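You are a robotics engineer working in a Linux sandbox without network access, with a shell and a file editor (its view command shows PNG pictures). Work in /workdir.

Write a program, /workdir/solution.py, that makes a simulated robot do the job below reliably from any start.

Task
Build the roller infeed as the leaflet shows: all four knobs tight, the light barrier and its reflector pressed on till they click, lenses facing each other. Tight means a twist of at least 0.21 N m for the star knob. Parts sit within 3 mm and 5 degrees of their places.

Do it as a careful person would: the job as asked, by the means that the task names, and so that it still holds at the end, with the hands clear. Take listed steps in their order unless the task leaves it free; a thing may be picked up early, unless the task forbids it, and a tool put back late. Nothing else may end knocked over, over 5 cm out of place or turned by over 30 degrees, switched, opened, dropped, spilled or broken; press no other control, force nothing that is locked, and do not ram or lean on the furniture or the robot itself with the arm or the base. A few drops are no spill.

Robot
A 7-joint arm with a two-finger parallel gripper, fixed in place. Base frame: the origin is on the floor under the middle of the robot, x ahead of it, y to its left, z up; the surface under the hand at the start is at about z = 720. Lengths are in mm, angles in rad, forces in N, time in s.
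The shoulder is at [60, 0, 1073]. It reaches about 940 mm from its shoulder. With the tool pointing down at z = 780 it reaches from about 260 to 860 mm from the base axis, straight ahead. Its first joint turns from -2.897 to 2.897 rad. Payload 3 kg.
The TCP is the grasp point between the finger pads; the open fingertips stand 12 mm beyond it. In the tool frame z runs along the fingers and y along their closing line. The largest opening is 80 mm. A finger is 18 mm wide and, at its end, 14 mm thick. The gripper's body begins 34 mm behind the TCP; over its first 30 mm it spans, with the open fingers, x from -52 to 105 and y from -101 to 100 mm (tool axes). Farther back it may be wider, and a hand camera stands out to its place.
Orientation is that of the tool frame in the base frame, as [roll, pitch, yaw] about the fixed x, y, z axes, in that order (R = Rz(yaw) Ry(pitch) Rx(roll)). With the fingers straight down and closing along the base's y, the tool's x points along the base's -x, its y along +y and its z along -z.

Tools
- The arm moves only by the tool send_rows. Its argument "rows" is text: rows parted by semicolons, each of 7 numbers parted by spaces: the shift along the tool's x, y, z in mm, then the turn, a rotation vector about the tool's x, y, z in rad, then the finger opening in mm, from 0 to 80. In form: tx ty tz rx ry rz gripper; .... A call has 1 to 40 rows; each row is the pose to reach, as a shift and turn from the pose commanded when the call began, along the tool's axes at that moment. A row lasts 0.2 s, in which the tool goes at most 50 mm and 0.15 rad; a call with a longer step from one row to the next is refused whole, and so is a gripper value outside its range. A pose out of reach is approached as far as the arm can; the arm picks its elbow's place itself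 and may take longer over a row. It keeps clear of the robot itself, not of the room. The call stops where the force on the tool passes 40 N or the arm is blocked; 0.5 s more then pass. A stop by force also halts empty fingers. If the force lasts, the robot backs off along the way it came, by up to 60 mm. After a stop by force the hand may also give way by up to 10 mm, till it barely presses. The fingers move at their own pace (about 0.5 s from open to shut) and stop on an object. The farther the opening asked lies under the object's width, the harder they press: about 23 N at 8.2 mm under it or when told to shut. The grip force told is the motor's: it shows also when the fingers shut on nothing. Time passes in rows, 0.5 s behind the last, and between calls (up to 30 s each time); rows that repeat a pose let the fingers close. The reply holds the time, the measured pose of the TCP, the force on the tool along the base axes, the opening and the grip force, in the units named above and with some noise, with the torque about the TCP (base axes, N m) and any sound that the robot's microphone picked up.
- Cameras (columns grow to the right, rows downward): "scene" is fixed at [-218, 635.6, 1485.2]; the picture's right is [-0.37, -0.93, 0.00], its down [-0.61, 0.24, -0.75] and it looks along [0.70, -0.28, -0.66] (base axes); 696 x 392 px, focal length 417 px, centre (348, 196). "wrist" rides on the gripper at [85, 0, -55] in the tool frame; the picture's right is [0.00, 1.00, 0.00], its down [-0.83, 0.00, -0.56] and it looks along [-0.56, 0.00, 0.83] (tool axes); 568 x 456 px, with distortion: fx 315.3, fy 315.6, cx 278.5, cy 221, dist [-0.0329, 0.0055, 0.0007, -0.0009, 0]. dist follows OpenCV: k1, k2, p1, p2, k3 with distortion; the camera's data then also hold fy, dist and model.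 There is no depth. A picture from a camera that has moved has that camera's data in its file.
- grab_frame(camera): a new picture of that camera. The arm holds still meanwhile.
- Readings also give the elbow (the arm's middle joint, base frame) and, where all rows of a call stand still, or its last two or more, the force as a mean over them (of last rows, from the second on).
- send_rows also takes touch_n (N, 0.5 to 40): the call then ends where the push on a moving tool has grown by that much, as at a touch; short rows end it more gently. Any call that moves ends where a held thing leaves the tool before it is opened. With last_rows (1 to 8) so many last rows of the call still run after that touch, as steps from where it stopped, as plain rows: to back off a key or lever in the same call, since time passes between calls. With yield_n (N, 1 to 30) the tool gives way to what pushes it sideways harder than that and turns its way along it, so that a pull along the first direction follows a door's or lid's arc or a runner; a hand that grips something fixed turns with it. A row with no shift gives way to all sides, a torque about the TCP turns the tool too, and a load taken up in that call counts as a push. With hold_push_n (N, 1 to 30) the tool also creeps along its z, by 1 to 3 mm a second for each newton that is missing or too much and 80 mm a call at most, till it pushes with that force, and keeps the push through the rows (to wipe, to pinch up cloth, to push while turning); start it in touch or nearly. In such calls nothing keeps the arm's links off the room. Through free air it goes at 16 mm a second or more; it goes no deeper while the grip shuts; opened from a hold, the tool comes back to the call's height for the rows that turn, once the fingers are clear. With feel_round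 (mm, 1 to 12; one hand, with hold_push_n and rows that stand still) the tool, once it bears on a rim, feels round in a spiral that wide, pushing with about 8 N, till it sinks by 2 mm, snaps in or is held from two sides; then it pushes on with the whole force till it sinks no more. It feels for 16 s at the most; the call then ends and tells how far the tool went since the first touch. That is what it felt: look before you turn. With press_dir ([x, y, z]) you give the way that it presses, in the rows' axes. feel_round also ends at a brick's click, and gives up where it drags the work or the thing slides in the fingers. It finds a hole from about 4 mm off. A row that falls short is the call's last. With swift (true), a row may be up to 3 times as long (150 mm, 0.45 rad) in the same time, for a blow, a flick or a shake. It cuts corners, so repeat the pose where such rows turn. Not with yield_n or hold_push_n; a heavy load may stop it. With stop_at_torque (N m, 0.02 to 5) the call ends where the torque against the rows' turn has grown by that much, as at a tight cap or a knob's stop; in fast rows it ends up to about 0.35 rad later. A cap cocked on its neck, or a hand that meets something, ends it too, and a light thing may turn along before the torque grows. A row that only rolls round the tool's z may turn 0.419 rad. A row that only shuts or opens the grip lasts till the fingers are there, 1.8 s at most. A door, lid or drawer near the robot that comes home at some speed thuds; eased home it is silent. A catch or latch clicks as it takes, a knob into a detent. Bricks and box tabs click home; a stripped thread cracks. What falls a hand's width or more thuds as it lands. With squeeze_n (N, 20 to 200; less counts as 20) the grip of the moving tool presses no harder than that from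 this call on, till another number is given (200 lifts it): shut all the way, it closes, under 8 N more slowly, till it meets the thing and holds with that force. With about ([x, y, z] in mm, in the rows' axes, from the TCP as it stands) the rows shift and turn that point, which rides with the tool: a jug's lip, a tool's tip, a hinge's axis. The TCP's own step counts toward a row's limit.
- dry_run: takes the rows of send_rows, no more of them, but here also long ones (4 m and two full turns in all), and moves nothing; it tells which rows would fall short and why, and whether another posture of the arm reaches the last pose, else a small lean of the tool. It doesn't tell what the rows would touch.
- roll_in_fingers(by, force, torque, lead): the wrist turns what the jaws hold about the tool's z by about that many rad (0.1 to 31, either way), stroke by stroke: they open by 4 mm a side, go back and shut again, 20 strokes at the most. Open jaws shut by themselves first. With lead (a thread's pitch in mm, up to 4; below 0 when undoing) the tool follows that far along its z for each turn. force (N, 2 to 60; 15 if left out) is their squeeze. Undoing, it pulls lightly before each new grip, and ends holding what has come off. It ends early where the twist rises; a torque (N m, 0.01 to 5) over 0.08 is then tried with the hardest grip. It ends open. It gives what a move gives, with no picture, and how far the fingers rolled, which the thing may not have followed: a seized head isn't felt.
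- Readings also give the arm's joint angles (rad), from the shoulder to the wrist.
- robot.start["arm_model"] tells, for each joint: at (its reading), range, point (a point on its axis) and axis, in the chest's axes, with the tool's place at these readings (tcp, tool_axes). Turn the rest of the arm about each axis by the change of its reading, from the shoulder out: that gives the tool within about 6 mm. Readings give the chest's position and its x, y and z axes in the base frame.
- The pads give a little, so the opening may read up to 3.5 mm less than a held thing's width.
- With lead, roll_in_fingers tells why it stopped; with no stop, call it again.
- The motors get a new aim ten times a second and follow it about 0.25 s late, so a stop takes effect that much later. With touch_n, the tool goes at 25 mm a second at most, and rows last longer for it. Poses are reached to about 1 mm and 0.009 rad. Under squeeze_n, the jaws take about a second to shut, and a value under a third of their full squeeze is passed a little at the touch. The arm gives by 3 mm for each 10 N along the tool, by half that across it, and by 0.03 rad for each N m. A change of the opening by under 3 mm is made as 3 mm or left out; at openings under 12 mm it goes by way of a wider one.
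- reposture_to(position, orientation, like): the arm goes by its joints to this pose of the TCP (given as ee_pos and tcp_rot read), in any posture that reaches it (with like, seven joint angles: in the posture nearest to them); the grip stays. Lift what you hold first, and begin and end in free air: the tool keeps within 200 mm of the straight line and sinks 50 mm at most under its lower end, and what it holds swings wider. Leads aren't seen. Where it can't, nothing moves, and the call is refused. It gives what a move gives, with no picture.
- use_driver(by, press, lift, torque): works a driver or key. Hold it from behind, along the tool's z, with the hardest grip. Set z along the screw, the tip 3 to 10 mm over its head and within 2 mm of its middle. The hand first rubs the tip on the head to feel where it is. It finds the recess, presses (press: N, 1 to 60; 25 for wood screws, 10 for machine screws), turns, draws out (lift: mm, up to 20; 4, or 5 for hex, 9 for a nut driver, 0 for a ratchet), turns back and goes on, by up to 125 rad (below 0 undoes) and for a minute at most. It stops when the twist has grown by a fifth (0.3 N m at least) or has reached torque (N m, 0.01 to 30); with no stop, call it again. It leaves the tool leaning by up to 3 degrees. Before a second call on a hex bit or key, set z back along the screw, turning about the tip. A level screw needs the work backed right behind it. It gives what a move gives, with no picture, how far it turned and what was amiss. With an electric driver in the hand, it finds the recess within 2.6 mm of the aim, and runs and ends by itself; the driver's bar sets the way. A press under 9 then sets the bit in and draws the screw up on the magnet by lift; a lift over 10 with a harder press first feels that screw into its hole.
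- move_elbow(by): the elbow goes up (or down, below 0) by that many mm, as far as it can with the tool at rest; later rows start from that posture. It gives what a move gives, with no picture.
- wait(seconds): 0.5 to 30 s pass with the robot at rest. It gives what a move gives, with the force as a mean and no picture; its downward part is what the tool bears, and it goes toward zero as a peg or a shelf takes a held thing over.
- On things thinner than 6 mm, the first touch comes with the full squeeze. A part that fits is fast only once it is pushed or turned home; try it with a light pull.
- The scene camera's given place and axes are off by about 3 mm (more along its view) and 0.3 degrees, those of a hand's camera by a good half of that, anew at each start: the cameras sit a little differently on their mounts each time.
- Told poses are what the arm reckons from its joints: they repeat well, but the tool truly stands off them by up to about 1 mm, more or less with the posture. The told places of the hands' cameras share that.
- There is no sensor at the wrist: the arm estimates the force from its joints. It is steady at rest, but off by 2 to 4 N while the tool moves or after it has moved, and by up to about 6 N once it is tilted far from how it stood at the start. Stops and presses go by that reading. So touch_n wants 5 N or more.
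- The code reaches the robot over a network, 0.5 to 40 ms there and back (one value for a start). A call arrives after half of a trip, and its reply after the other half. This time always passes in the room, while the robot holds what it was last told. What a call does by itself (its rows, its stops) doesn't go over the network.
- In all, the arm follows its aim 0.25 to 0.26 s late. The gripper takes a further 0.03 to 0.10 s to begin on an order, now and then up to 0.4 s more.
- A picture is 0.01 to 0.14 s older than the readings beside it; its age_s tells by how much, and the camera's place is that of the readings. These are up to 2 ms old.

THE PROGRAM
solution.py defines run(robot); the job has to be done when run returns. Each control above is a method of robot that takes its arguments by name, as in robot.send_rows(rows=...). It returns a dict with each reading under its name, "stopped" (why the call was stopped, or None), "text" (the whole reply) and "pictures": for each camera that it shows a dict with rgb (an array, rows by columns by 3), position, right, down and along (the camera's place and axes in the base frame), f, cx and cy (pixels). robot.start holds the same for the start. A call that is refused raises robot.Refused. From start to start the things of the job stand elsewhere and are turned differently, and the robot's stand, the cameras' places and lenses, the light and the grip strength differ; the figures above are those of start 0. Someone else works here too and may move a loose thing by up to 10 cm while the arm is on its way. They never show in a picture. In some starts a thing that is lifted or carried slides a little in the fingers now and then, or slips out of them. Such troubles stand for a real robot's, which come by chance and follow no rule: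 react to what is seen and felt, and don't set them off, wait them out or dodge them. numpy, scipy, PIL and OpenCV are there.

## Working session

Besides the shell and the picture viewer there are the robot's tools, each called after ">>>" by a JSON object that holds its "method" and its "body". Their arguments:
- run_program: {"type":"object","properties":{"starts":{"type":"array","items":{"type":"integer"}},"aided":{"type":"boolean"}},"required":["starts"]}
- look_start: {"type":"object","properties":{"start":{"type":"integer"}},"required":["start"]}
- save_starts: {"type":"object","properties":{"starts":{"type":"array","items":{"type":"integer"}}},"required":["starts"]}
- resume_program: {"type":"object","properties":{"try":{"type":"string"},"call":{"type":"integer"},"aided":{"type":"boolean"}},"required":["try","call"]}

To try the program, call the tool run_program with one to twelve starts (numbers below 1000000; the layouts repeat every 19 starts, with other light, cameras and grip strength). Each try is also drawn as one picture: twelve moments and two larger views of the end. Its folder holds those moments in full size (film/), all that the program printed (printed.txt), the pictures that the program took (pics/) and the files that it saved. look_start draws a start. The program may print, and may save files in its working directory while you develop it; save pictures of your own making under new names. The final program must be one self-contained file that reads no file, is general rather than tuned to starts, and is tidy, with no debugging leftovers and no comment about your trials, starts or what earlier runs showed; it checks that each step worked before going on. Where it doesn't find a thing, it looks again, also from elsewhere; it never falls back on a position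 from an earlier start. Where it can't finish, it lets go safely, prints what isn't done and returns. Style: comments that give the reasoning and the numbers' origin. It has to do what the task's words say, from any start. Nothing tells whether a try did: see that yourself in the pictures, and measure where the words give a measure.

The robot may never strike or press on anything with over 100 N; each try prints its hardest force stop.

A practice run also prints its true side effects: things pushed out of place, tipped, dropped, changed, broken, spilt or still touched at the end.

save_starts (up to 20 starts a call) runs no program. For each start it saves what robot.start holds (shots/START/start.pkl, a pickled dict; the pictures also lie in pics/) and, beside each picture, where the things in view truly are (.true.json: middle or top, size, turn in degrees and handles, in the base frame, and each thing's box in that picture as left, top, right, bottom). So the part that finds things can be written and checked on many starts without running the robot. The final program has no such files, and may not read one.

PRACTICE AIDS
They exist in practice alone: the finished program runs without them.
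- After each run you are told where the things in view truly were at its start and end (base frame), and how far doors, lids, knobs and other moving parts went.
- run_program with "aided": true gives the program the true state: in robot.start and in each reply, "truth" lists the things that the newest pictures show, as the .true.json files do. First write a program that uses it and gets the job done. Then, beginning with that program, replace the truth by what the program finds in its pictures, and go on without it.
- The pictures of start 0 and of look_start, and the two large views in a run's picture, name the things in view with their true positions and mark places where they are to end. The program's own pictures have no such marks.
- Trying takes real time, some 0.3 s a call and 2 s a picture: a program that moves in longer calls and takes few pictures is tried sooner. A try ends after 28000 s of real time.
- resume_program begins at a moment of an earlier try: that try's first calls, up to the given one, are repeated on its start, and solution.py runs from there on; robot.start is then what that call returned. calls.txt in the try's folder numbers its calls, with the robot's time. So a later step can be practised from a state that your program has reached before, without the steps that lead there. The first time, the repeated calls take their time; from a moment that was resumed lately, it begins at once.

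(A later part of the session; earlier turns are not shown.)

```bash
cd /workdir && cat src/60_job.py
```

```text
# ---------------------------------------------------------------------------
# The job.
# ---------------------------------------------------------------------------

TRIES = 16  # for one seat. A part needs up to three carries, and each slip as many again
IN_PLACE = 4.0  # mm. A part that isn't home stands at least 9 mm proud
LOBE = HALF / 5  # the jaws fit a knob's star at every such turn
KNOB_GRIP = 42.0  # the TCP over a knob's seat: the fingertips then pass over the rail's flange
# Squeezed so, the jaws slide over the lobes at about 0.5 N m: twice the task's twist, and
# well under what the thread bears.
KNOB_SQUEEZE = 25


class Job:
    def __init__(self, robot):
        self.bench = Bench(robot)
        self.arm = self.bench.arm
        self.part = self.hold = None  # what the hand holds, and how
        self.misses = 0  # the setbacks with this hold
        self.focus = None  # where the work is going on
        self.blocked = []  # poses that the tool failed to get to

    def build(self):
        self.bench.explore()
        for seat in SEATS:
            self.fill(seat)

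    def fill(self, seat):
        """Works on one seat till a picture shows its part in place, and it is fast where it should be."""
        bench, upset, self.blocked = self.bench, False, []
        for _ in range(TRIES):
            try:
                if upset:
                    self.recover()
                upset, part = False, self.occupant(seat)
                if part and (part.fast or seat.kind in (ROLLER, STOP, RAIL)):
                    bench.loose.remove(part)
                    bench.mounted.append(seat)
                    return
                if part and seat.kind is KNOB:
                    self.screw(part, seat)
                else:
                    self.carry(seat)
            except (Setback, bench.robot.Refused) as why:
                print(f"{seat.kind.name}: {why}")
                upset = True
        raise Setback(f"no try with the {seat.kind.name} worked")

    def occupant(self, seat):
        """The part that sits in the seat, if any. A knob does once it stands on its stud."""
        T = self.bench.frame @ seat.pose
        for part in self.bench.loose:
            if part.kind is seat.kind and part is not self.part:
                off = inverse(T) @ part.pose
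                if (np.hypot(*off[:2, 3]) < IN_PLACE and abs(off[2, 3]) < 9 and off[2, 2] > 0.99 if part.kind is KNOB
                        else part.kind.shape.apart(part.pose, T) < IN_PLACE):
                    return part
        return None

    def recover(self):
        """After a setback: keeps what the hand still holds, or else backs off and looks round."""
        arm = self.arm
        if self.part and self.grips():
            self.misses += 1
            if self.misses == 2:
                self.bench.check_frame(self.part, self.hold)
            return
        if self.part:
            self.bench.loose.remove(self.part)
            self.part, self.focus = None, arm.tool[:3, 3]
        elif arm.opening == 0:
            arm.set_jaws(arm.gap + 10)
        arm.back_off(touch_n=15)
        self.bench.search(self.focus)

    def grips(self):
        """Whether the opening suits the held width; the pads give by up to 3.5 mm."""
        return max(1.2, self.hold.width - 4.5) < self.arm.gap < self.hold.width + 3

    # Choosing.

    def plan(self, parts, seat, least=0, spots=None):
        """(part, move) for the part that gets to the seat with the fewest stopovers, or None."""
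        bench = self.bench
        spots = bench.spots if spots is None else spots
        for margin in MARGINS:
            planners = [Planner(seat.kind, bench.relief(part, margin), spots, bench.frame @ seat.pose, self.blocked)
                        for part in parts]
            for stops, (part, planner) in itertools.product(range(least, 4), zip(parts, planners)):
                if move := planner.plan(part.pose, stops, self.hold if part is self.part else None):
                    return part, move
        return None

    def choose(self, seat):
        """The part to carry next, and the function that plans for it.

        A part that the seat's own part would wall in goes first, to a spot farther off. So does
        one that has fallen on the frame.
        """
        bench, place = self.bench, apply(self.bench.frame, seat.pose[:3, 3])
        far = bench.spots[np.linalg.norm(bench.spots - place[:2], axis=1) > 170]
        for part in bench.loose:
            if part.kind is not seat.kind and np.linalg.norm(part.middle - place) < 150:
                later = next(s for s in SEATS if s.kind is part.kind)
                bench.mounted.append(seat)
                walled_in = not self.plan([part], later)
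                bench.mounted.pop()
                if walled_in and self.plan([part], later, 1, far):
                    return part, lambda: self.plan([part], later, 1, far)
        parts = sorted((p for p in bench.loose if p.kind is seat.kind), key=lambda p: np.linalg.norm(p.middle - place))
        fallen = [p for p in parts if (np.abs(apply(inverse(bench.frame), p.middle)[:2]) < (155, 90)).all()]
        self.focus = parts[0].middle if parts else place
        if not parts:
            raise Setback("none is to be seen")
        part = (self.plan(fallen, seat) or self.plan(parts, seat) or parts)[0]
        return part, lambda: self.plan([part], seat)

    # Carrying.

    def carry(self, seat):
        """Takes a part one carry nearer to its seat."""
        if self.part is None:
            move = self.take(*self.choose(seat))
            if move is None:
                return
        else:
            self.part.pose = self.arm.tool @ inverse(self.hold.pose)
            own = seat if seat.kind is self.part.kind else next(s for s in SEATS if s.kind is self.part.kind)
            planned = self.plan([self.part], own, int(self.misses > 2 or own is not seat))
            if not planned:
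                self.blocked.clear()
                raise Setback("no place to set it down")
            move = planned[1]
        self.deliver(move, seat)

    def take(self, part, plan):
        """Looks at the part, plans, grips and lifts it. Returns the move, or None if the part holds fast."""
        bench, arm = self.bench, self.arm
        self.focus = part.middle
        planned = plan()
        heading = bearing((part.pose @ planned[1].hold.coming)[:3, 1]) - QUARTER if planned else None
        views = [bench.look_at(part.middle, 190, 0.55, heading)]
        if not bench.confirm(part, views):
            raise Setback("it isn't where it was")
        if part.kind in (REFLECTOR, BARRIER):
            bench.read_marks(part, views[0])
        planned = plan()
        if not planned:
            self.blocked.clear()
            raise Setback("the hand has no room to take it")
        move = planned[1]
        arm.opening = move.take
        self.blocked.append(part.pose @ move.hold.coming)  # till the hand has got there
        bench.travel(part.pose @ move.hold.coming @ shift(z=-HOVER))
        if not bench.confirm(part, [*views, bench.look()]):
            raise Setback("it isn't where it was")
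        tool = part.pose @ move.hold.coming
        if arm.follow([*divided([arm.aim, tool @ shift(z=8 - HOVER), tool], 5, 0.1), tool], touch_n=8):
            arm.line(tool, 3, touch_n=8)  # the force reading drifts, so one touch may be false
        off = six_of(inverse(tool) @ arm.tool)
        if off[2] < -3:
            raise Setback("the hand met something on its way down")
        arm.set_jaws(0, squeeze_n=200)
        # The pads have centred the part and turned it flat to themselves.
        self.part, self.misses = part, 0
        self.hold = move.hold._replace(pose=move.hold.pose @ nudge(off * [1, 0, 1, 0, 1, 0]))
        if not self.grips():
            self.part = None
            raise Setback("the jaws didn't close on it as they should")
        self.blocked.pop()
        return move if self.lift(20, move) else None

    def lift(self, by, move):
        """Lifts the held part with a light pull. If it holds fast, lets go and returns False."""
        arm, height = self.arm, self.arm.tool[2, 3]
        if arm.line(shift(z=by) @ arm.aim, 5, touch_n=12) and arm.tool[2, 3] < height + 6:
            self.part.fast = self.part.kind in (REFLECTOR, BARRIER)
            self.release(self.arm.gap + 8, shift(z=height - arm.tool[2, 3]) @ arm.tool @ inverse(self.hold.pose))
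            return False
        return True

    def release(self, opening, T):
        """Lets go of the part at T, backs off and checks that it stays there."""
        part, arm = self.part, self.arm
        part.pose, self.part, self.focus = T, None, T[:3, 3]
        arm.set_jaws(opening)
        arm.back_off()
        if not self.bench.confirm(part, [self.bench.look()]):
            raise Setback("it didn't stay as it was set down")

    def see_hold(self, view):
        """Refits the part in the fingers, where it can only slide and turn flat on the pads.

        One view tells some of these moves poorly, so the hold stays nearly as it is unless another
        fits clearly better.
        """
        shape, tool, others = self.part.kind.shape, self.arm.tool, self.bench.things(self.part)
        T, ray = inverse(self.hold.pose), unit(self.part.middle - view.eye)
        across = unit(np.cross(tool[:3, 1], ray))
        sight = pose(self.part.middle, np.c_[across, np.cross(ray, across), ray])
        found = kept = fit([view], shape, tool @ T, (1, 0.4, 0.1, 0.004, 0.004, 0.004), sight, WIDE, others)
        if kept.tried < 15:
            return
        slides = [turn(Y * angle) @ shift(z=z) for angle in (0, 0.2, -0.2, 0.4, -0.4) for z in (0, 6)]
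        for slide, rounds in [(slides[0], WIDE), *((slide, COARSE) for slide in slides)]:
            slid = fit([view], shape, tool @ slide @ T, (2, 0.3, 2, 0.01, 0.1, 0.01), tool, rounds, others)
            slid = slid._replace(share=slid.share * min(1.25 * slid.tried / kept.tried, 1))
            if slid.share > max(found.share, kept.share + 0.1):
                found = slid
            if found.share > SURE:
                break
        if found.share < GOOD:
            raise Setback("how it sits in the fingers can't be told")
        self.part.pose = found.pose
        self.hold = self.hold._replace(pose=inverse(found.pose) @ tool)

    def line_up(self, move):
        """Brings the held part just over its goal. Returns the goal as the last picture shows it."""
        bench, arm, part = self.bench, self.arm, self.part
        rise, goal = part.kind.rise + 4 if move.seated else 8, move.goal
        most_lean = part.kind.lean if move.seated else MOST_LEAN + 0.05
        relief = bench.relief(part, 0)
        self.blocked.append(goal @ self.hold.pose)  # till the hand has got there
        bench.travel(shift(z=rise + SAG) @ goal @ self.hold.pose, part, self.hold)
        self.blocked.pop()
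        for _ in range(4):
            view, part.pose = bench.look(), arm.tool @ inverse(self.hold.pose)
            self.see_hold(view)
            if move.seated:
                goal = bench.frame_in(view) @ inverse(bench.frame) @ move.goal
            tool = goal @ self.hold.pose
            if angle_between(tool[:3, 2], -Z) > most_lean or not relief.admits(tool):
                raise Setback("it has turned in the fingers")
            off = part.kind.shape.apart(part.pose, shift(z=rise) @ goal)
            arm.line(shift(z=rise) @ tool, 8)
            if off < 2:
                break
        return goal

    def over(self, goal):
        """How far the held part stands over its goal."""
        return self.arm.tool[2, 3] - (goal @ self.hold.pose)[2, 3]

    def lower(self, goal, expected):
        """Lowers the held part till it touches, which should be about so far over its goal."""
        for _ in range(2):  # the force reading drifts, so one touch may be false
            self.arm.line(shift(z=-5) @ goal @ self.hold.pose, 2, touch_n=6)
            if self.over(goal) < expected + IN_PLACE:
                break

    def feel_in(self, force):
        """Feels round for the way in, and pushes the part down it. Returns whether it clicked."""
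        arm = self.arm
        arm.follow([arm.aim] * 3, hold_push_n=force, feel_round=3, press_dir=(-arm.aim[2, :3]).tolist())
        return "snap" in arm.reply["text"].partition("heard")[2]

    def deliver(self, move, seat):
        """Sets the held part down, or into its seat."""
        part, kind = self.part, self.part.kind
        if move.seated and kind is KNOB:
            headings = self.free_turn(part, seat)
            heading = bearing((move.goal @ self.hold.pose)[:3, 1]) - QUARTER
            move = move._replace(goal=move.goal @ turn(Z * (headings[0] - heading)))
        goal = self.line_up(move)
        if not move.seated:
            self.lower(goal, 1.5)
            home = self.over(goal) < 6
        elif kind is KNOB:
            self.lower(goal, 6.5)
            home = self.start_thread(goal, headings)
        elif kind in (REFLECTOR, BARRIER):
            self.lower(goal, 11)
            part.fast = home = self.feel_in(22) or self.feel_in(32)
        else:
            self.lower(goal, 0)
            if self.over(goal) > IN_PLACE:
                self.feel_in(10)
            home = self.over(goal) < IN_PLACE
        if home:
            T = self.arm.tool @ inverse(self.hold.pose)
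            self.release(move.leave, T if move.seated and kind is KNOB else goal)
        elif self.lift(kind.rise, move):
            raise Setback("it didn't go home")

    # The knobs.

    def free_turn(self, knob, seat):
        """The longest clockwise run of headings, a quarter lobe apart, at which the hand has room on this knob."""
        place = apply(self.bench.frame @ seat.pose, KNOB_GRIP * Z)
        headings = radial(place) + MID_HEADING - LOBE / 4 * np.arange(-16, 17)
        for margin in MARGINS:
            relief = self.bench.relief(knob, margin)
            runs = itertools.groupby(headings, lambda heading: relief.admits(shift(*place) @ down(heading)))
            run = max((list(run) for free, run in runs if free), key=len, default=[])
            if len(run) > 8:
                return run[max(len(run) - 25, 0) // 2:][:25]
        raise Setback("the hand has no room to turn it")

    def twist(self, axis, angle, **options):
        """Turns the hand clockwise about an upright axis through a point."""
        arm = self.arm
        return arm.follow([turned_about(arm.aim, axis, -Z * a) for a in spaced(0, angle, 0.14)[1:]], **options)

    def start_thread(self, goal, headings):
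        """Gives the knob its first turn on the stud. Returns whether the thread has caught."""
        self.arm.set_jaws(0, squeeze_n=KNOB_SQUEEZE)
        self.twist(goal[:3, 3], headings[0] - headings[-1])
        return self.over(goal) < 9

    def see_star(self, knob, seat):
        """Refits a knob on its stud. Returns its height over its seat."""
        view, others, T = self.bench.look(), self.bench.things(knob), self.bench.frame @ seat.pose
        found = max((fit([view], KNOB.shape, T @ shift(z=z) @ turn(Z * k * 2 * LOBE / 3), (1, 1, 3, 0.01, 0.01, 0.3),
                         others=others) for z in (0, 5) for k in range(3)), key=lambda f: f.share)
        if not credible([view], KNOB.shape, found, others):
            raise Setback("it isn't on its stud")
        knob.pose = found.pose
        return found.pose[2, 3] - T[2, 3]

    def screw(self, knob, seat):
        """Runs the knob down its stud, stroke by stroke, till a firm stroke leaves the star behind."""
        bench, arm = self.bench, self.arm
        headings, opening = self.free_turn(knob, seat), 46
        stroke = (len(headings) - 5) // 4 * LOBE
        place = apply(bench.frame @ seat.pose, KNOB_GRIP * Z)
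        self.focus = place

        def start():
            return shift(*place) @ down(headings[0] - (headings[0] - bearing(knob.pose[:3, 1])) % LOBE)

        def turn_by(angle, **options):
            arm.follow([*divided(sweep(arm.aim, start(), 10, 0.1), 10, 0.14), start()])
            arm.set_jaws(0, squeeze_n=KNOB_SQUEEZE)
            stopped = self.twist(place, angle, **options)
            arm.set_jaws(opening)
            return stopped

        arm.opening = opening
        bench.travel(shift(z=25) @ start())
        height = self.see_star(knob, seat)
        arm.line(shift(z=25) @ start())
        if arm.line(start(), 5, touch_n=10):
            raise Setback("the hand met something on its way down")
        for _ in range(8):
            for _ in range(int((max(height, 0) + 1) * 2 * np.pi / stroke) + 1):  # the pitch is 1 mm
                if turn_by(stroke, stop_at_torque=0.35):
                    break
            self.see_star(knob, seat)
            before = knob.pose
            turn_by(0.7)
            height = self.see_star(knob, seat)
            followed = (0.28 - turn_of(inverse(before) @ knob.pose)[2]) % (2 * LOBE) - 0.28
            if followed < 0.5 and height < 2:
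                knob.fast = True
                arm.back_off()
                return
        raise Setback("it doesn't get tight")

    # Leaving.

    def leave(self):
        """Sets down what is still held, and takes the hand clear."""
        arm = self.arm
        if self.part and self.grips():
            arm.line(shift(z=TABLE - arm.aim[2, 3]) @ arm.aim, 5, touch_n=6)
        if arm.opening == 0:
            arm.set_jaws(min(arm.gap + 10, 80))
            arm.back_off()
        self.bench.travel(aloft(radial(arm.aim[:3, 3])))


def run(robot):
    job = Job(robot)
    for step in (job.build, job.leave):
        try:
            step()
        except (Setback, robot.Refused) as why:
            print(f"Stopped: {why}.")
    undone = [seat.kind.name for seat in SEATS[len(job.bench.mounted):]]
    print("Not mounted: " + ", ".join(undone) + "." if undone else "The roller infeed is built.")
```

```bash
cd /workdir && cat src/50_bench.py
```

```text
# ---------------------------------------------------------------------------
# The bench: what is known to be where, and the looks that find it out.
# ---------------------------------------------------------------------------

class Part:
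    """A part that isn't yet counted as mounted. `fast` once it is felt to be tight or clicked home."""

    def __init__(self, kind, T):
        self.kind, self.pose, self.fast = kind, kind.snapped(T)[0], False

    @property
    def middle(self):
        return apply(self.pose, self.kind.shape.middle)


class Bench:
    def __init__(self, robot):
        self.robot, self.arm, self.camera = robot, Arm(robot), Camera()
        self.frame = None
        self.loose, self.mounted = [], []  # parts; seats
        self.fixed = np.full(GRID_SIZE, TALLEST, np.float32)  # nothing is free before it is seen
        self.spots = None  # places 30 mm apart with bare bench all round

    def things(self, but=None):
        """(shape, pose) of all that is known, the frame first, but for one part."""
        if self.frame is None:
            return []
        return [(FRAME, self.frame), *((s.kind.shape, self.frame @ s.pose) for s in self.mounted),
                *((p.kind.shape, p.pose) for p in self.loose if p is not but)]

    def relief(self, but=None, margin=MARGINS[0]):
        return Relief(self.fixed, self.things(but), self.arm.linkage, margin)

    def travel(self, goal, part=None, hold=None):
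        """Goes to a pose over all that is in the way, perhaps carrying a part."""
        arm, relief = self.arm, self.relief(part)
        load = np.zeros((0, 3)) if part is None else apply(inverse(hold.pose), part.kind.shape.skin(6))

        def rows_to(end):
            way = relief.way(arm.aim, end, max(arm.gap, arm.opening), load)
            return [*divided(way, 20 if part else 40, 0.12), end]

        if not arm.reaches(rows := rows_to(goal)):
            arm.follow(rows_to(aloft(radial(goal[:3, 3]))))
            arm.straighten(0.1)
            if not arm.reaches(rows := rows_to(goal)):
                raise Setback("the arm doesn't reach along that way")
        arm.follow(rows)

    def look(self):
        arm = self.arm
        picture = self.robot.grab_frame(camera="wrist")["pictures"]["wrist"]
        return View(picture, self.camera, arm.tool, [(fingers(round(arm.gap), 2), arm.tool)])

    def look_at(self, point, distance, pitch, heading=None):
        """A view of a point, as nearly as there is room from this distance, slant and heading."""
        arm, relief = self.arm, self.relief()
        heading = radial(point) if heading is None else heading
        changes = itertools.product(np.arange(-6, 6) * HALF / 6, (0, 0.2, -0.2, 0.4, -0.4, 0.6), (1, 1.25, 1.6, 2))
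        for swing, tip, factor in sorted(changes, key=lambda c: abs(c[0]) + 2 * abs(c[1]) + 2 * c[2]):
            axes = down(heading + swing, pitch + tip - angle_between(arm.camera[:3, 2], Z))
            camera = axes @ arm.camera
            tool = shift(*(point - factor * distance * camera[:3, 2] - camera[:3, 3])) @ axes
            if relief.finger_room(tool, 80, 2) > 20 and relief.body_room(tool) > 15 and relief.admits(tool):
                self.travel(tool)
                arm.straighten(0.3)
                if arm.opening < 80:
                    arm.set_jaws(80)
                return self.look()
        raise Setback("no room to look from")

    def find_frame(self):
        """Finds the frame roughly. The arm may hide it from the scene camera, so it steps aside."""
        for way in (None, 0.0, -1.2, 1.2, -0.6, 0.6):
            if way is not None:
                self.travel(aloft(way))
            view = View(self.robot.grab_frame(camera="scene")["pictures"]["scene"], Camera())
            view.camera.learn_tint([view])
            if found := locate_frame([view], (shift(300, 0, TABLE), (1300, 1900, 56)), 7):
                self.frame = found.pose
                return
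        raise Setback("the frame isn't to be seen")

    def facing(self):
        """The frame's place on the bench, with y away from the robot."""
        T = level(self.frame)
        return T if T[:3, 1] @ (T[:3, 3] - SHOULDER) > 0 else T @ turn(HALF * Z)

    def survey(self):
        """Views of the bench round the frame: a far row, which shows the leaflets, and a near one."""
        T = self.facing()
        columns = np.linspace(-400, 400, 5) * (1 if apply(inverse(T), self.arm.tool[:3, 3])[0] < 0 else -1)
        for x, y, distance, pitch in [*((x, 150, 480, 0.55) for x in columns),
                                      *((x, -140, 410, 0.15) for x in columns[::-1])]:
            yield self.look_at(apply(T, [x, y, 0]), distance, pitch)

    def beside(self, view):
        """A second view for stereo. The step slants, as stereo is blind to lines along it and print runs level."""
        self.arm.line(shift(*view.told[:3, :3] @ [24, -20, 0]) @ self.arm.aim, 40)
        return self.look()

    def map_fixed(self, pairs):
        """Maps all that isn't a known thing, and where the bench is bare."""
        views, known = [left for left, _ in pairs], self.things()
        points = np.vstack([stereo(left, right, known) for left, right in pairs])
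        points = points[points[:, 2] > TABLE + 15]
        points = points[bench_behind(views, points, known, 3) == 0]
        floor = np.c_[GRID.reshape(-1, 2), np.full(GRID[..., 0].size, TABLE)]
        bare = (bench_behind(views, floor, known) > 1).reshape(GRID_SIZE)
        leaflets = leaflet_heights(points, bare)
        near = grown(leaflets, 60) > 0
        self.fixed = np.where(near, leaflets, clutter_heights(points[~near[cells(points)]], bare))
        for part in self.loose:
            if part.kind is ROLLER and part.middle[2] > TABLE + 18:
                # The board shows only in its rollers. It has six bays 50 mm apart, with ribs 10.5 mm high.
                across, along = np.abs(apply(inverse(part.pose), floor)[:, :2]).T.reshape(2, *GRID_SIZE)
                self.fixed = np.maximum(self.fixed, np.float32(10.5) * ((across < 38) & (along < 70)))
                bare &= (across > 135) | (along > 85)
        self.spots = GRID[::15, ::15][grown(np.uint8(~bare), 26)[::15, ::15] == 0]

    def explore(self):
        """Finds the frame, calibrates the wrist camera on it, and finds the parts."""
        self.find_frame()
        pairs = [(view, self.beside(view)) for view in self.survey()]
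        views = [left for left, _ in pairs]
        self.camera.learn_tint(views)
        found = locate_frame(views, (self.facing(), (700, 600, 55)), 5)
        if not found:
            raise Setback("the frame isn't where the scene camera showed it")
        self.frame = level(found.pose)
        self.map_fixed(pairs)
        middle = self.facing()[:3, 3]
        around = [self.look_at(middle, 260, 0.55, radial(middle) + swing) for swing in (-1.57, 0, 1.57, 3.0)]
        self.frame = calibrate(views, around, self.camera, self.frame)
        self.find_missing(views, self.whole())
        self.map_fixed(pairs)

    def whole(self):
        """The region in which the kit is laid out, with 10 cm to spare."""
        return self.facing() @ shift(40, -30), (1150, 720, 72)

    def missing(self, kind):
        return kind.count - sum(thing.kind is kind for thing in [*self.loose, *self.mounted])

    def find_missing(self, views, region, anyhow=False):
        """Adds the missing parts that these views show. Returns whether all are known now."""
        for kind in filter(self.missing, KINDS):
            self.loose += [Part(kind, found.pose)
                           for found in locate(views, kind, region, self.things(), self.missing(kind), anyhow)]
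        return not any(map(self.missing, KINDS))

    def confirm(self, part, views):
        """Refits a part to new views. Returns whether the last of them shows it there.

        One view tells depth poorly, so the part keeps its height and tilt unless others fit better.
        """
        shape, others = part.kind.shape, self.things(part)
        free = max((fit(views, shape, part.pose, (8, 8, 4, 0.05, 0.05, 0.3), rounds=rounds, others=others)
                    for rounds in (WIDE, COARSE)), key=lambda f: f.share)
        lying, snaps = part.kind.snapped(free.pose)
        flat = max((fit(views, shape, T, (8, 8, 0.02, 0.0003, 0.0003, 0.3), rounds=rounds, others=others)
                    for T, rounds in [(part.pose, WIDE), (part.pose, COARSE), (lying, WIDE)][:2 + snaps]),
                   key=lambda f: f.share)
        T = (free if free.share > flat.share + 0.06 else flat).pose
        if not credible(views[-1:], shape, agreement(views[-1:], shape, T, others), others):
            return False
        part.pose = T
        return True

    def assembly(self):
        """The frame with what is mounted on it. The knobs are left out, as they end at any turn."""
        return Assembly([(FRAME, np.eye(4)), *((s.kind.shape, s.pose) for s in self.mounted if s.kind is not KNOB)])

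    def fit_frame(self, views, T, spread, rounds):
        others = [(shape, U) for shape, U in self.things()[1:len(self.mounted) + 1] if shape is KNOB.shape]
        others += [(part.kind.shape, part.pose) for part in self.loose]
        return fit(views, self.assembly(), T, spread, rounds=rounds, others=others)

    def frame_in(self, view):
        """The frame's pose as one close view shows it, which cancels the errors of arm and camera there."""
        found = self.fit_frame([view], self.frame, (1, 1, 0.5, 0.002, 0.002, 0.005), FINE)
        if found.share < 0.45:  # less than GOOD, as the mounted parts have some play
            raise Setback("the frame isn't where it was")
        return found.pose

    def follow_frame(self, views):
        """Refits the frame if these views show enough of it, and searches round it if it has been pushed."""
        spread = (5, 5, 0.02, 0.0001, 0.0001, 0.04)
        fits = [self.fit_frame(views, self.frame, spread, WIDE)]
        if fits[0].share < GOOD and fits[0].tried > 150:
            fits += [self.fit_frame(views, T, spread, WIDE) for T in pushed_poses(views, self.assembly(), self.frame)]
        found = max(fits, key=lambda f: f.share * (f.tried > 350))
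        if found.tried > 350 and found.share > GOOD:
            self.frame = found.pose

    def check_frame(self, part, hold):
        """Looks for the frame from high up, with a part in the hand."""
        views = []
        for side in (-0.2, 0.2):
            self.travel(aloft(radial(self.frame[:3, 3]) + side), part, hold)
            views.append(self.look())
            views[-1].blinds.append((part.kind.shape, self.arm.tool @ inverse(hold.pose)))
        self.follow_frame(views)

    def review(self, views):
        """Refits the frame, and forgets the parts that these views ought to show but don't."""
        self.follow_frame(views)
        for part in list(self.loose):
            corners = apply(part.pose, part.kind.shape.corners)
            showing = [view for view in views if view.within(view.project(corners), 10).all()
                       and view.hidden(corners, self.things(part)).mean() < 0.5]
            if showing and not self.confirm(part, showing):
                self.loose.remove(part)

    def search(self, point):
        """Brings what is known up to date round a place where something went wrong; if need be, everywhere."""
        if self.search_round(point):
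            return
        views = list(self.survey())
        self.review(views)
        if not self.find_missing(views, self.whole()):
            self.search_round(self.frame[:3, 3])

    def search_round(self, point):
        point = np.r_[point[:2], TABLE]
        views = [self.look_at(point + 30 * Z, 280, 0.5, radial(point) + swing) for swing in (-1.2, 0.4, 2.0)]
        self.review(views)
        return (self.find_missing(views, (shift(*point), (480, 480, 72)))
                or self.find_missing(views, (shift(*point), (420, 420, 120)), anyhow=True))

    def read_marks(self, part, view):
        """Turns a sensor's pose so that its lens and socket are where they are seen."""
        kind, axes = part.kind, part.pose[:3, :3]
        doubts = [part.pose @ flip for flip in kind.alike]
        heading = bearing(axes[:, 2] if abs(axes[2, 2]) < 0.7 else axes[:, 1])
        against = np.zeros(len(doubts))
        for swing in (0, HALF, QUARTER, -QUARTER, None):
            against += [not marks_agree(view, kind, T, self.things(part)) for T in doubts]
            least, second = np.sort(against)[:2]
            if second > 2 * least or swing is None and second > least:
                part.pose = doubts[against.argmin()]
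                return
            if swing is not None:
                view = self.look_at(part.middle, 170, 0.7, heading + swing)
        raise Setback("its lens and socket can't be told")
```

```bash
cd /workdir && cat src/40_arm.py src/45_plan.py
```

```text
# ---------------------------------------------------------------------------
# The hand and the arm.
# ---------------------------------------------------------------------------

@functools.cache
def fingers(gap, margin=0):
    """Both fingers in the tool's axes, fattened by a margin. They flare toward the body."""
    inner, outer, half = gap / 2 - margin / 2, gap / 2 + 14 + margin, 9.5 + margin
    side = np.array([(inner, 12.5), (outer, 12.5), (outer, -8), (outer + 12, -25), (outer + 12, -40),
                     (inner + 8, -40), (inner + 8, -22), (inner, -11)])
    return Shape("black", Prism(side, -half, half, "x"), Prism(side * [-1, 1], -half, half, "x"))


# The body, its plug, the camera on its bracket, and the arm's last link. The outer sizes are the
# task's; the rest is measured from the hand's outline in the scene camera.
BODY = Shape("metal", box(-22, 22, -101, 101, -60, -34), box(-32, 32, -101, 101, -100, -50),
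             box(-52, -22, -17, 17, -84, -48),
             Prism([(-84, 20), (-64, 20), (-64, 75), (-52, 97), (-72, 109), (-88, 90)], -26, 26, "y"),
             Prism(circle(55, facets=12), -260, -100))
LINK_RADIUS = 60.0  # of the wrist and the forearm
# Headings are counted from the radial direction. The last joint is at mid-range at this one.
MID_HEADING = 0.785
HOVER = 35.0  # the hand comes and goes along its z for this far
HALF_STEP = np.array([0.5, 0.5, 0.5, 0.0045, 0.0045, 0.0045])  # the task: poses are reached to 1 mm and 0.009 rad


def down(heading, lean=0.0):
    """The tool pointing down with its camera behind it, then leaned toward the heading."""
    return turn(Z * heading) @ turn(-Y * lean) @ pose(axes=np.diag([-1.0, 1, -1]))


def radial(point):
    return bearing(np.asarray(point)[:3] - SHOULDER)


def polar(T):
    """A tool pose as radius, bearing, height, tilt (two) and heading.

    Straight lines in these numbers go round the robot, and never through the last joint's stop.
    """
    way = radial(T[:3, 3])
    local = turn(-Z * way) @ pose(axes=T[:3, :3])
    tilt = unit(np.cross(-Z, local[:3, 2])) * angle_between(-Z, local[:3, 2])
    heading = wrap(bearing(-(turn(-tilt) @ local)[:3, 0]) - MID_HEADING) + MID_HEADING
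    return np.array([np.linalg.norm((T[:3, 3] - SHOULDER)[:2]), way, T[2, 3], *tilt[:2], heading])


def from_polar(numbers):
    radius, way, height, tilt_x, tilt_y, heading = numbers
    return (shift(*SHOULDER[:2], height) @ turn(Z * way) @ shift(radius) @ turn([tilt_x, tilt_y, 0])
            @ down(heading))


def aloft(way):
    """An easy pose at that bearing, higher than anything on the bench."""
    return from_polar([480, way, TABLE + 360, 0, 0, 0])


def sweep(start, goal, mm, rad):
    """Poses from start to goal, both included, about so far apart."""
    a, b = polar(start), polar(goal)
    step = b - a
    length = np.linalg.norm([step[0], step[1] * max(a[0], b[0]), step[2]])
    count = int(max(length / mm, (np.linalg.norm(step[3:]) + abs(step[1])) / rad)) + 1
    return [from_polar(numbers) for numbers in np.linspace(a, b, count + 1)]


def divided(poses, mm, rad):
    """The way through these poses in even rows of at most that length, without the first pose."""
    steps = [six_of(inverse(a) @ b) for a, b in zip(poses, poses[1:])]
    ends = np.cumsum([0, *(max(np.linalg.norm(s[:3]) / mm, np.linalg.norm(s[3:]) / rad, 1e-6) for s in steps)])
    rows = []
    for at in spaced(0, ends[-1], 1)[1:]:
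        k = min(np.searchsorted(ends, at), len(steps)) - 1
        rows.append(poses[k] @ nudge(steps[k] * (at - ends[k]) / (ends[k + 1] - ends[k])))
    return rows


class Linkage:
    """The arm's joints, to tell beforehand where a way leads them."""

    def __init__(self, start):
        model = start["arm_model"]
        chest = pose(start["chest position"], np.transpose(start["chest axes"]))
        self.points, self.axes = apply(chest, model["point"]), unit(model["axis"]) @ chest[:3, :3].T
        self.at, self.range = np.array(model["at"]), np.array(model["range"])
        self.range[3, 0] = 0.47  # the elbow is stretched here, as its links are cranked
        self.tool = chest @ pose(model["tcp"], Rotation.from_matrix(np.transpose(model["tool_axes"])).as_matrix())

    def place(self, joints):
        """The tool's pose, and a point on each joint's axis and its direction."""
        T, lines = np.eye(4), []
        turns = Rotation.from_rotvec(self.axes * (joints - self.at)[:, None]).as_matrix()
        for turned, point, axis in zip(turns, self.points, self.axes):
            lines.append((apply(T, point), T[:3, :3] @ axis))
            T = T @ pose(point - turned @ point, turned)
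        return T @ self.tool, *map(np.array, zip(*lines))

    def track(self, joints, poses, margin):
        """The joints at the last pose, or None if one comes within the margin of its limit.

        Like the robot, it takes the least change of the joints for each step.
        """
        low = np.minimum(self.range[:, 0] + margin, joints - 0.02)  # a joint that is past it may come back
        high = np.maximum(self.range[:, 1] - margin, joints + 0.02)
        for goal in [*poses, poses[-1], poses[-1]]:
            tool, points, axes = self.place(joints)
            J = np.c_[np.cross(axes, tool[:3, 3] - points) / 1000, axes].T
            miss = np.r_[(goal[:3, 3] - tool[:3, 3]) / 1000, turn_of(goal @ inverse(tool))]
            joints = joints + J.T @ np.linalg.solve(J @ J.T + 1e-5 * np.eye(6), miss)
            if (joints < low).any() or (joints > high).any():
                return None
        return joints if np.linalg.norm(miss) < 0.002 else None

    def posture(self, tool):
        """The joints for this pose with the elbow up, or None if the arm can't keep it with ease."""
        joints = np.array([radial(tool[:3, 3]), 0.4, 0, 1.9, 0, HALF - 2.3, -polar(tool)[5]])
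        return self.track(joints, sweep(self.place(joints)[0], tool, 60, 0.2), 0.15)

    def wrist(self, joints):
        """Middles of balls that cover the wrist, with its bulge to the left, and the forearm."""
        _, points, axes = self.place(joints)
        return np.r_[[points[5] + 65 * axes[5]], np.linspace(points[5], points[3], 6)]


class Arm:
    """Moves the robot through poses, and keeps its last readings."""

    def __init__(self, robot):
        self.robot, self.linkage = robot, Linkage(robot.start)
        self.note(robot.start)
        self.aim, self.opening = self.tool, 80.0
        self.camera = inverse(self.tool) @ told_pose(robot.start["pictures"]["wrist"])

    def note(self, reply):
        self.reply, self.gap, self.joints = reply, reply["finger_gap"], np.array(reply["joint angles"])
        self.tool = pose(reply["ee_pos"], Rotation.from_euler("xyz", reply["tcp_rot"]).as_matrix())

    def do(self, control, **arguments):
        """A control after which the robot aims at where it stands. Returns the reply's text."""
        self.note(control(**arguments))
        self.aim = self.tool
        return self.reply["text"]

    def follow(self, poses, **options):
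        """One row for each pose. Returns whether a touch or twist that was asked for ended them."""
        for first in range(0, len(poses), 40):
            batch = poses[first:first + 40]
            rows = ";".join(" ".join(f"{n:.4f}" for n in (*six_of(inverse(self.aim) @ T), self.opening))
                            for T in batch)
            text = self.do(self.robot.send_rows, rows=rows, **options)
            stopped = self.reply["stopped"] or ""
            if "left the tool" in stopped:
                raise Setback("the part slipped out of the fingers")
            if "asked" in stopped:
                return True
            if "hold_push_n" not in options:
                if stopped or "out of reach" in text:
                    raise Setback(stopped or "out of reach")
                # The robot's true aim lies within half a step of its resolution from where it stands.
                self.aim = self.tool @ nudge(six_of(inverse(self.tool) @ batch[-1]).clip(-HALF_STEP, HALF_STEP))
        return False

    def line(self, goal, mm=20, **options):
        """Straight to a pose. The last row is repeated, as the arm follows late."""
        return self.follow([*divided([self.aim, goal], mm, 0.13), goal], **options)

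    def set_jaws(self, opening, **options):
        self.opening = opening
        self.follow([self.aim] * 3, **options)

    def reaches(self, poses):
        return self.linkage.track(self.joints, poses, 0.04) is not None

    def back_off(self, **options):
        """Draws the open hand back along its z, or straight up where the arm is too short for that."""
        back = self.aim @ shift(z=-HOVER)
        self.line(back if self.reaches(divided([self.aim, back], 8, 1)) else shift(z=HOVER) @ self.aim, 8, **options)

    def straighten(self, drift):
        """Undoes a drift of the elbow to one side of more than so many rad; the plans count on it being up."""
        joints = self.linkage.posture(self.aim)
        if joints is not None and np.abs(joints - self.joints).max() > drift:
            self.do(self.robot.reposture_to, position=self.aim[:3, 3].tolist(), like=joints.tolist(),
                    orientation=Rotation.from_matrix(self.aim[:3, :3]).as_euler("xyz").tolist())


# ---------------------------------------------------------------------------
# Planning: where the hand has room, how to hold a part, and where to set it down for a new hold.
# ---------------------------------------------------------------------------

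SAG = 30.0  # room under a carried part, in case it slides or tips in the fingers


class Relief:
    """The heights of the fixed things and of some (shape, pose), and the room that they leave."""

    def __init__(self, fixed, things, linkage, margin):
        self.linkage, self.margin, self.tight = linkage, margin, fixed.copy()
        for shape, T in things:
            points = apply(T, shape.skin(1.4))
            np.maximum.at(self.tight, cells(points), points[:, 2] - TABLE)
        self.roomy, self.wide = grown(self.tight, margin), grown(self.tight, LINK_RADIUS)

    @staticmethod
    def room(heights, points):
        return (points[:, 2] - TABLE - heights[cells(points)]).min()

    def body_room(self, tool):
        """The room under the hand beyond the margin. Its rounded edges give it 3 mm more than BODY."""
        return self.room(self.roomy, apply(tool, BODY.skin(10))) + 3 - self.margin

    def finger_room(self, tool, gap, margin):
        return self.room(self.tight, apply(tool, fingers(round(gap), margin).skin(3)))

    def admits(self, tool):
        """Whether the arm reaches this pose, with room for all but the fingers."""
        joints = self.linkage.posture(tool) if self.body_room(tool) > 0 else None
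        return joints is not None and self.room(self.wide, self.linkage.wrist(joints)) > LINK_RADIUS

    def way(self, start, goal, gap, load):
        """Poses from start to goal, raised over what lies between. `load` is held: points in the tool's axes."""
        hand, poses = np.vstack([BODY.skin(10), fingers(round(gap), 2).skin(6)]), sweep(start, goal, 10, 0.06)
        need = np.array([15 - self.room(self.roomy, np.r_[apply(T, hand), apply(T, load) - SAG / 2 * Z])
                         for T in poses]).clip(0)
        apart = np.abs(np.subtract.outer(*[np.arange(len(poses))] * 2))
        lift = (need - 8 * (apart - 3).clip(0)).max(1)  # ramps, level for 3 steps since rows cut corners
        return [start, *(shift(z=up) @ T for up, T in zip(lift, poses)), goal]


# The tool's pose in the part's axes: as it comes to take the part, and once the jaws are shut.
Hold = collections.namedtuple("Hold", "coming pose width cost")
# One carry: the openings to take the part and to let it go, its pose then, and whether that is its seat.
Move = collections.namedtuple("Move", "hold take goal leave seated")
# How much wider than the part the jaws open, and the margin asked for round the fingers then.
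# The last is for the rollers, whose gaps are barely wider than a finger.
SLACKS = ((16, 2), (10, 0), (6, -3))
MARGINS = (8, 4, 0)  # round the hand's body; the narrow ones serve only where nothing else does
MOST_LEAN = 1.1  # beyond it the hand's plug comes down on the bench


@functools.cache
def holds_of(kind):
    """Every pinch, from both sides, at every 15 degrees about its closing line, and at every depth."""
    holds = []
    for pinch, side, step, slant in itertools.product(kind.pinches, (1, -1), range(24), kind.slants):
        y, z = side * pinch.across, X if abs(pinch.across[2]) > 0.9 else -Z
        T, leaned = pose(pinch.point, np.c_[np.cross(y, z), y, z]), turn(Y * step * HALF / 12)
        holds += [Hold(*(U @ leaned @ shift(z=-short) for U in (T @ turn(X * slant), T)),
                       pinch.width, pinch.cost + short / 8) for short in pinch.shorts]
    return holds


@functools.cache
def clears_part(kind, index):
    """Whether the open hand keeps off the part that it is to hold."""
    hold = holds_of(kind)[index]
    points = apply(inverse(hold.pose), kind.shape.skin(6))
    return min(BODY.distance(points).min() - 3, fingers(round(hold.width) + 5).distance(points).min()) > 0


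def awkwardness(tools, widths, most_lean):
    """A cost for each pose of the tool; infinite where it leans too far or the bench is in the way.

    Slanted fingers may start nearer to the bench, as the lower one rises while it shuts.
    """
    up, height = tools[:, 2, :3], tools[:, 2, 3] - TABLE
    lean, slant = np.arccos(-up[:, 2].clip(-1, 1)), np.abs(up[:, 1])
    tips = height + 12.5 * up[:, 2] - 9 * np.abs(up[:, 0]) - (widths / 2 + 15) * slant
    body = height + (up @ BODY.corners.T).min(1)
    fine = (lean < most_lean) & (slant < 0.5) & (tips > 2.4 - 8 * slant) & (body > 6)
    return np.where(fine, 1.5 * lean + 3 * slant, np.inf)


def twists(tools):
    """About how far the last joint stands from mid-range at each pose of the tool."""
    out = tools[:, :2, 3] - SHOULDER[:2]
    return wrap(np.arctan2(tools[:, 1, 1], tools[:, 0, 1]) - np.arctan2(out[:, 1], out[:, 0]) - QUARTER - MID_HEADING)


class Planner:
    """Finds the next carry that brings one part nearer to its seat."""

    def __init__(self, kind, relief, spots, seat, blocked):
        self.kind, self.relief, self.spots, self.blocked = kind, relief, spots, blocked
        self.seats = [seat @ twin for twin in kind.twins]

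    def opening(self, tool, width):
        """The widest opening with which the hand can come to this pose round a part, or None."""
        if any((np.abs(six_of(inverse(U) @ tool)) < (15, 15, 15, 0.15, 0.15, 0.15)).all() for U in self.blocked):
            return None
        back = tool @ shift(z=-HOVER)
        for slack, margin in SLACKS:
            gap = min(width + slack, 80)
            if min(self.relief.finger_room(U, gap, margin) for U in (tool, back)) > 0.5:
                return gap if self.relief.admits(tool) and self.relief.admits(back) else None
        return None

    def options(self, T, goals, seating, held):
        """(hold, opening, goal) for the holds that can take the part at T, the cheapest first."""
        holds = [held] if held else holds_of(self.kind)
        comings, poses, widths, costs = map(np.array, zip(*holds))
        most_lean = self.kind.lean if seating else MOST_LEAN
        costs = costs / 2 + [awkwardness(goal @ poses, widths, most_lean) for goal in goals]
        if not held:
            costs += awkwardness(T @ comings, widths, MOST_LEAN) + 0.05 * np.abs(twists(T @ comings))
        if seating:
            costs += [0.1 * np.abs(twists(goal @ poses) - twists(T @ poses)) for goal in goals]

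        @functools.cache
        def take(index):
            gap = self.opening(T @ comings[index], holds[index].width)
            return gap if gap and clears_part(self.kind, index) else None

        for flat in np.argsort(costs, axis=None, kind="stable")[:np.isfinite(costs).sum()]:
            k, index = divmod(flat, len(holds))
            if held or take(index):
                yield holds[index], None if held else take(index), goals[k]

    def stopovers(self, T, rest, hold):
        """Poses on free spots in which the part rests that way: the nearest and least turned first."""
        yaw = bearing((T @ hold.pose)[:3, 1]) - bearing((rest @ hold.pose)[:3, 1])
        near = self.spots[np.argsort(np.linalg.norm(self.spots - T[:2, 3], axis=1))[:40]]
        for spot, swing in itertools.product(near, sorted(np.radians(np.arange(-150, 181, 30)), key=abs)):
            U = shift(*spot) @ turn(Z * (yaw + swing)) @ rest
            if not self.relief.roomy[cells(apply(U, self.kind.shape.skin(6)))].any():
                yield U

    def plan(self, T, stops, held=None):
        """The first carry of a way to the seat with so many stopovers, or None. The hand may have a hold already."""
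        if stops == 0:
            for hold, take, goal in self.options(T, self.seats, True, held):
                if leave := self.opening(goal @ hold.pose, hold.width):
                    return Move(hold, take, goal, leave, True)
            return None
        rests = {tuple((rest.pose @ twin)[2].round(2)): shift(z=TABLE) @ rest.pose @ twin
                 for rest in self.kind.rests if rest.stops < stops for twin in self.kind.twins}
        for hold, take, rest in itertools.islice(self.options(T, list(rests.values()), False, held), 8):
            free = ((U, self.opening(U @ hold.pose, hold.width)) for U in self.stopovers(T, rest, hold))
            for goal, leave in itertools.islice(((U, gap) for U, gap in free if gap), 24):
                if self.plan(goal, stops - 1):
                    return Move(hold, take, goal, leave, False)
        return None
```

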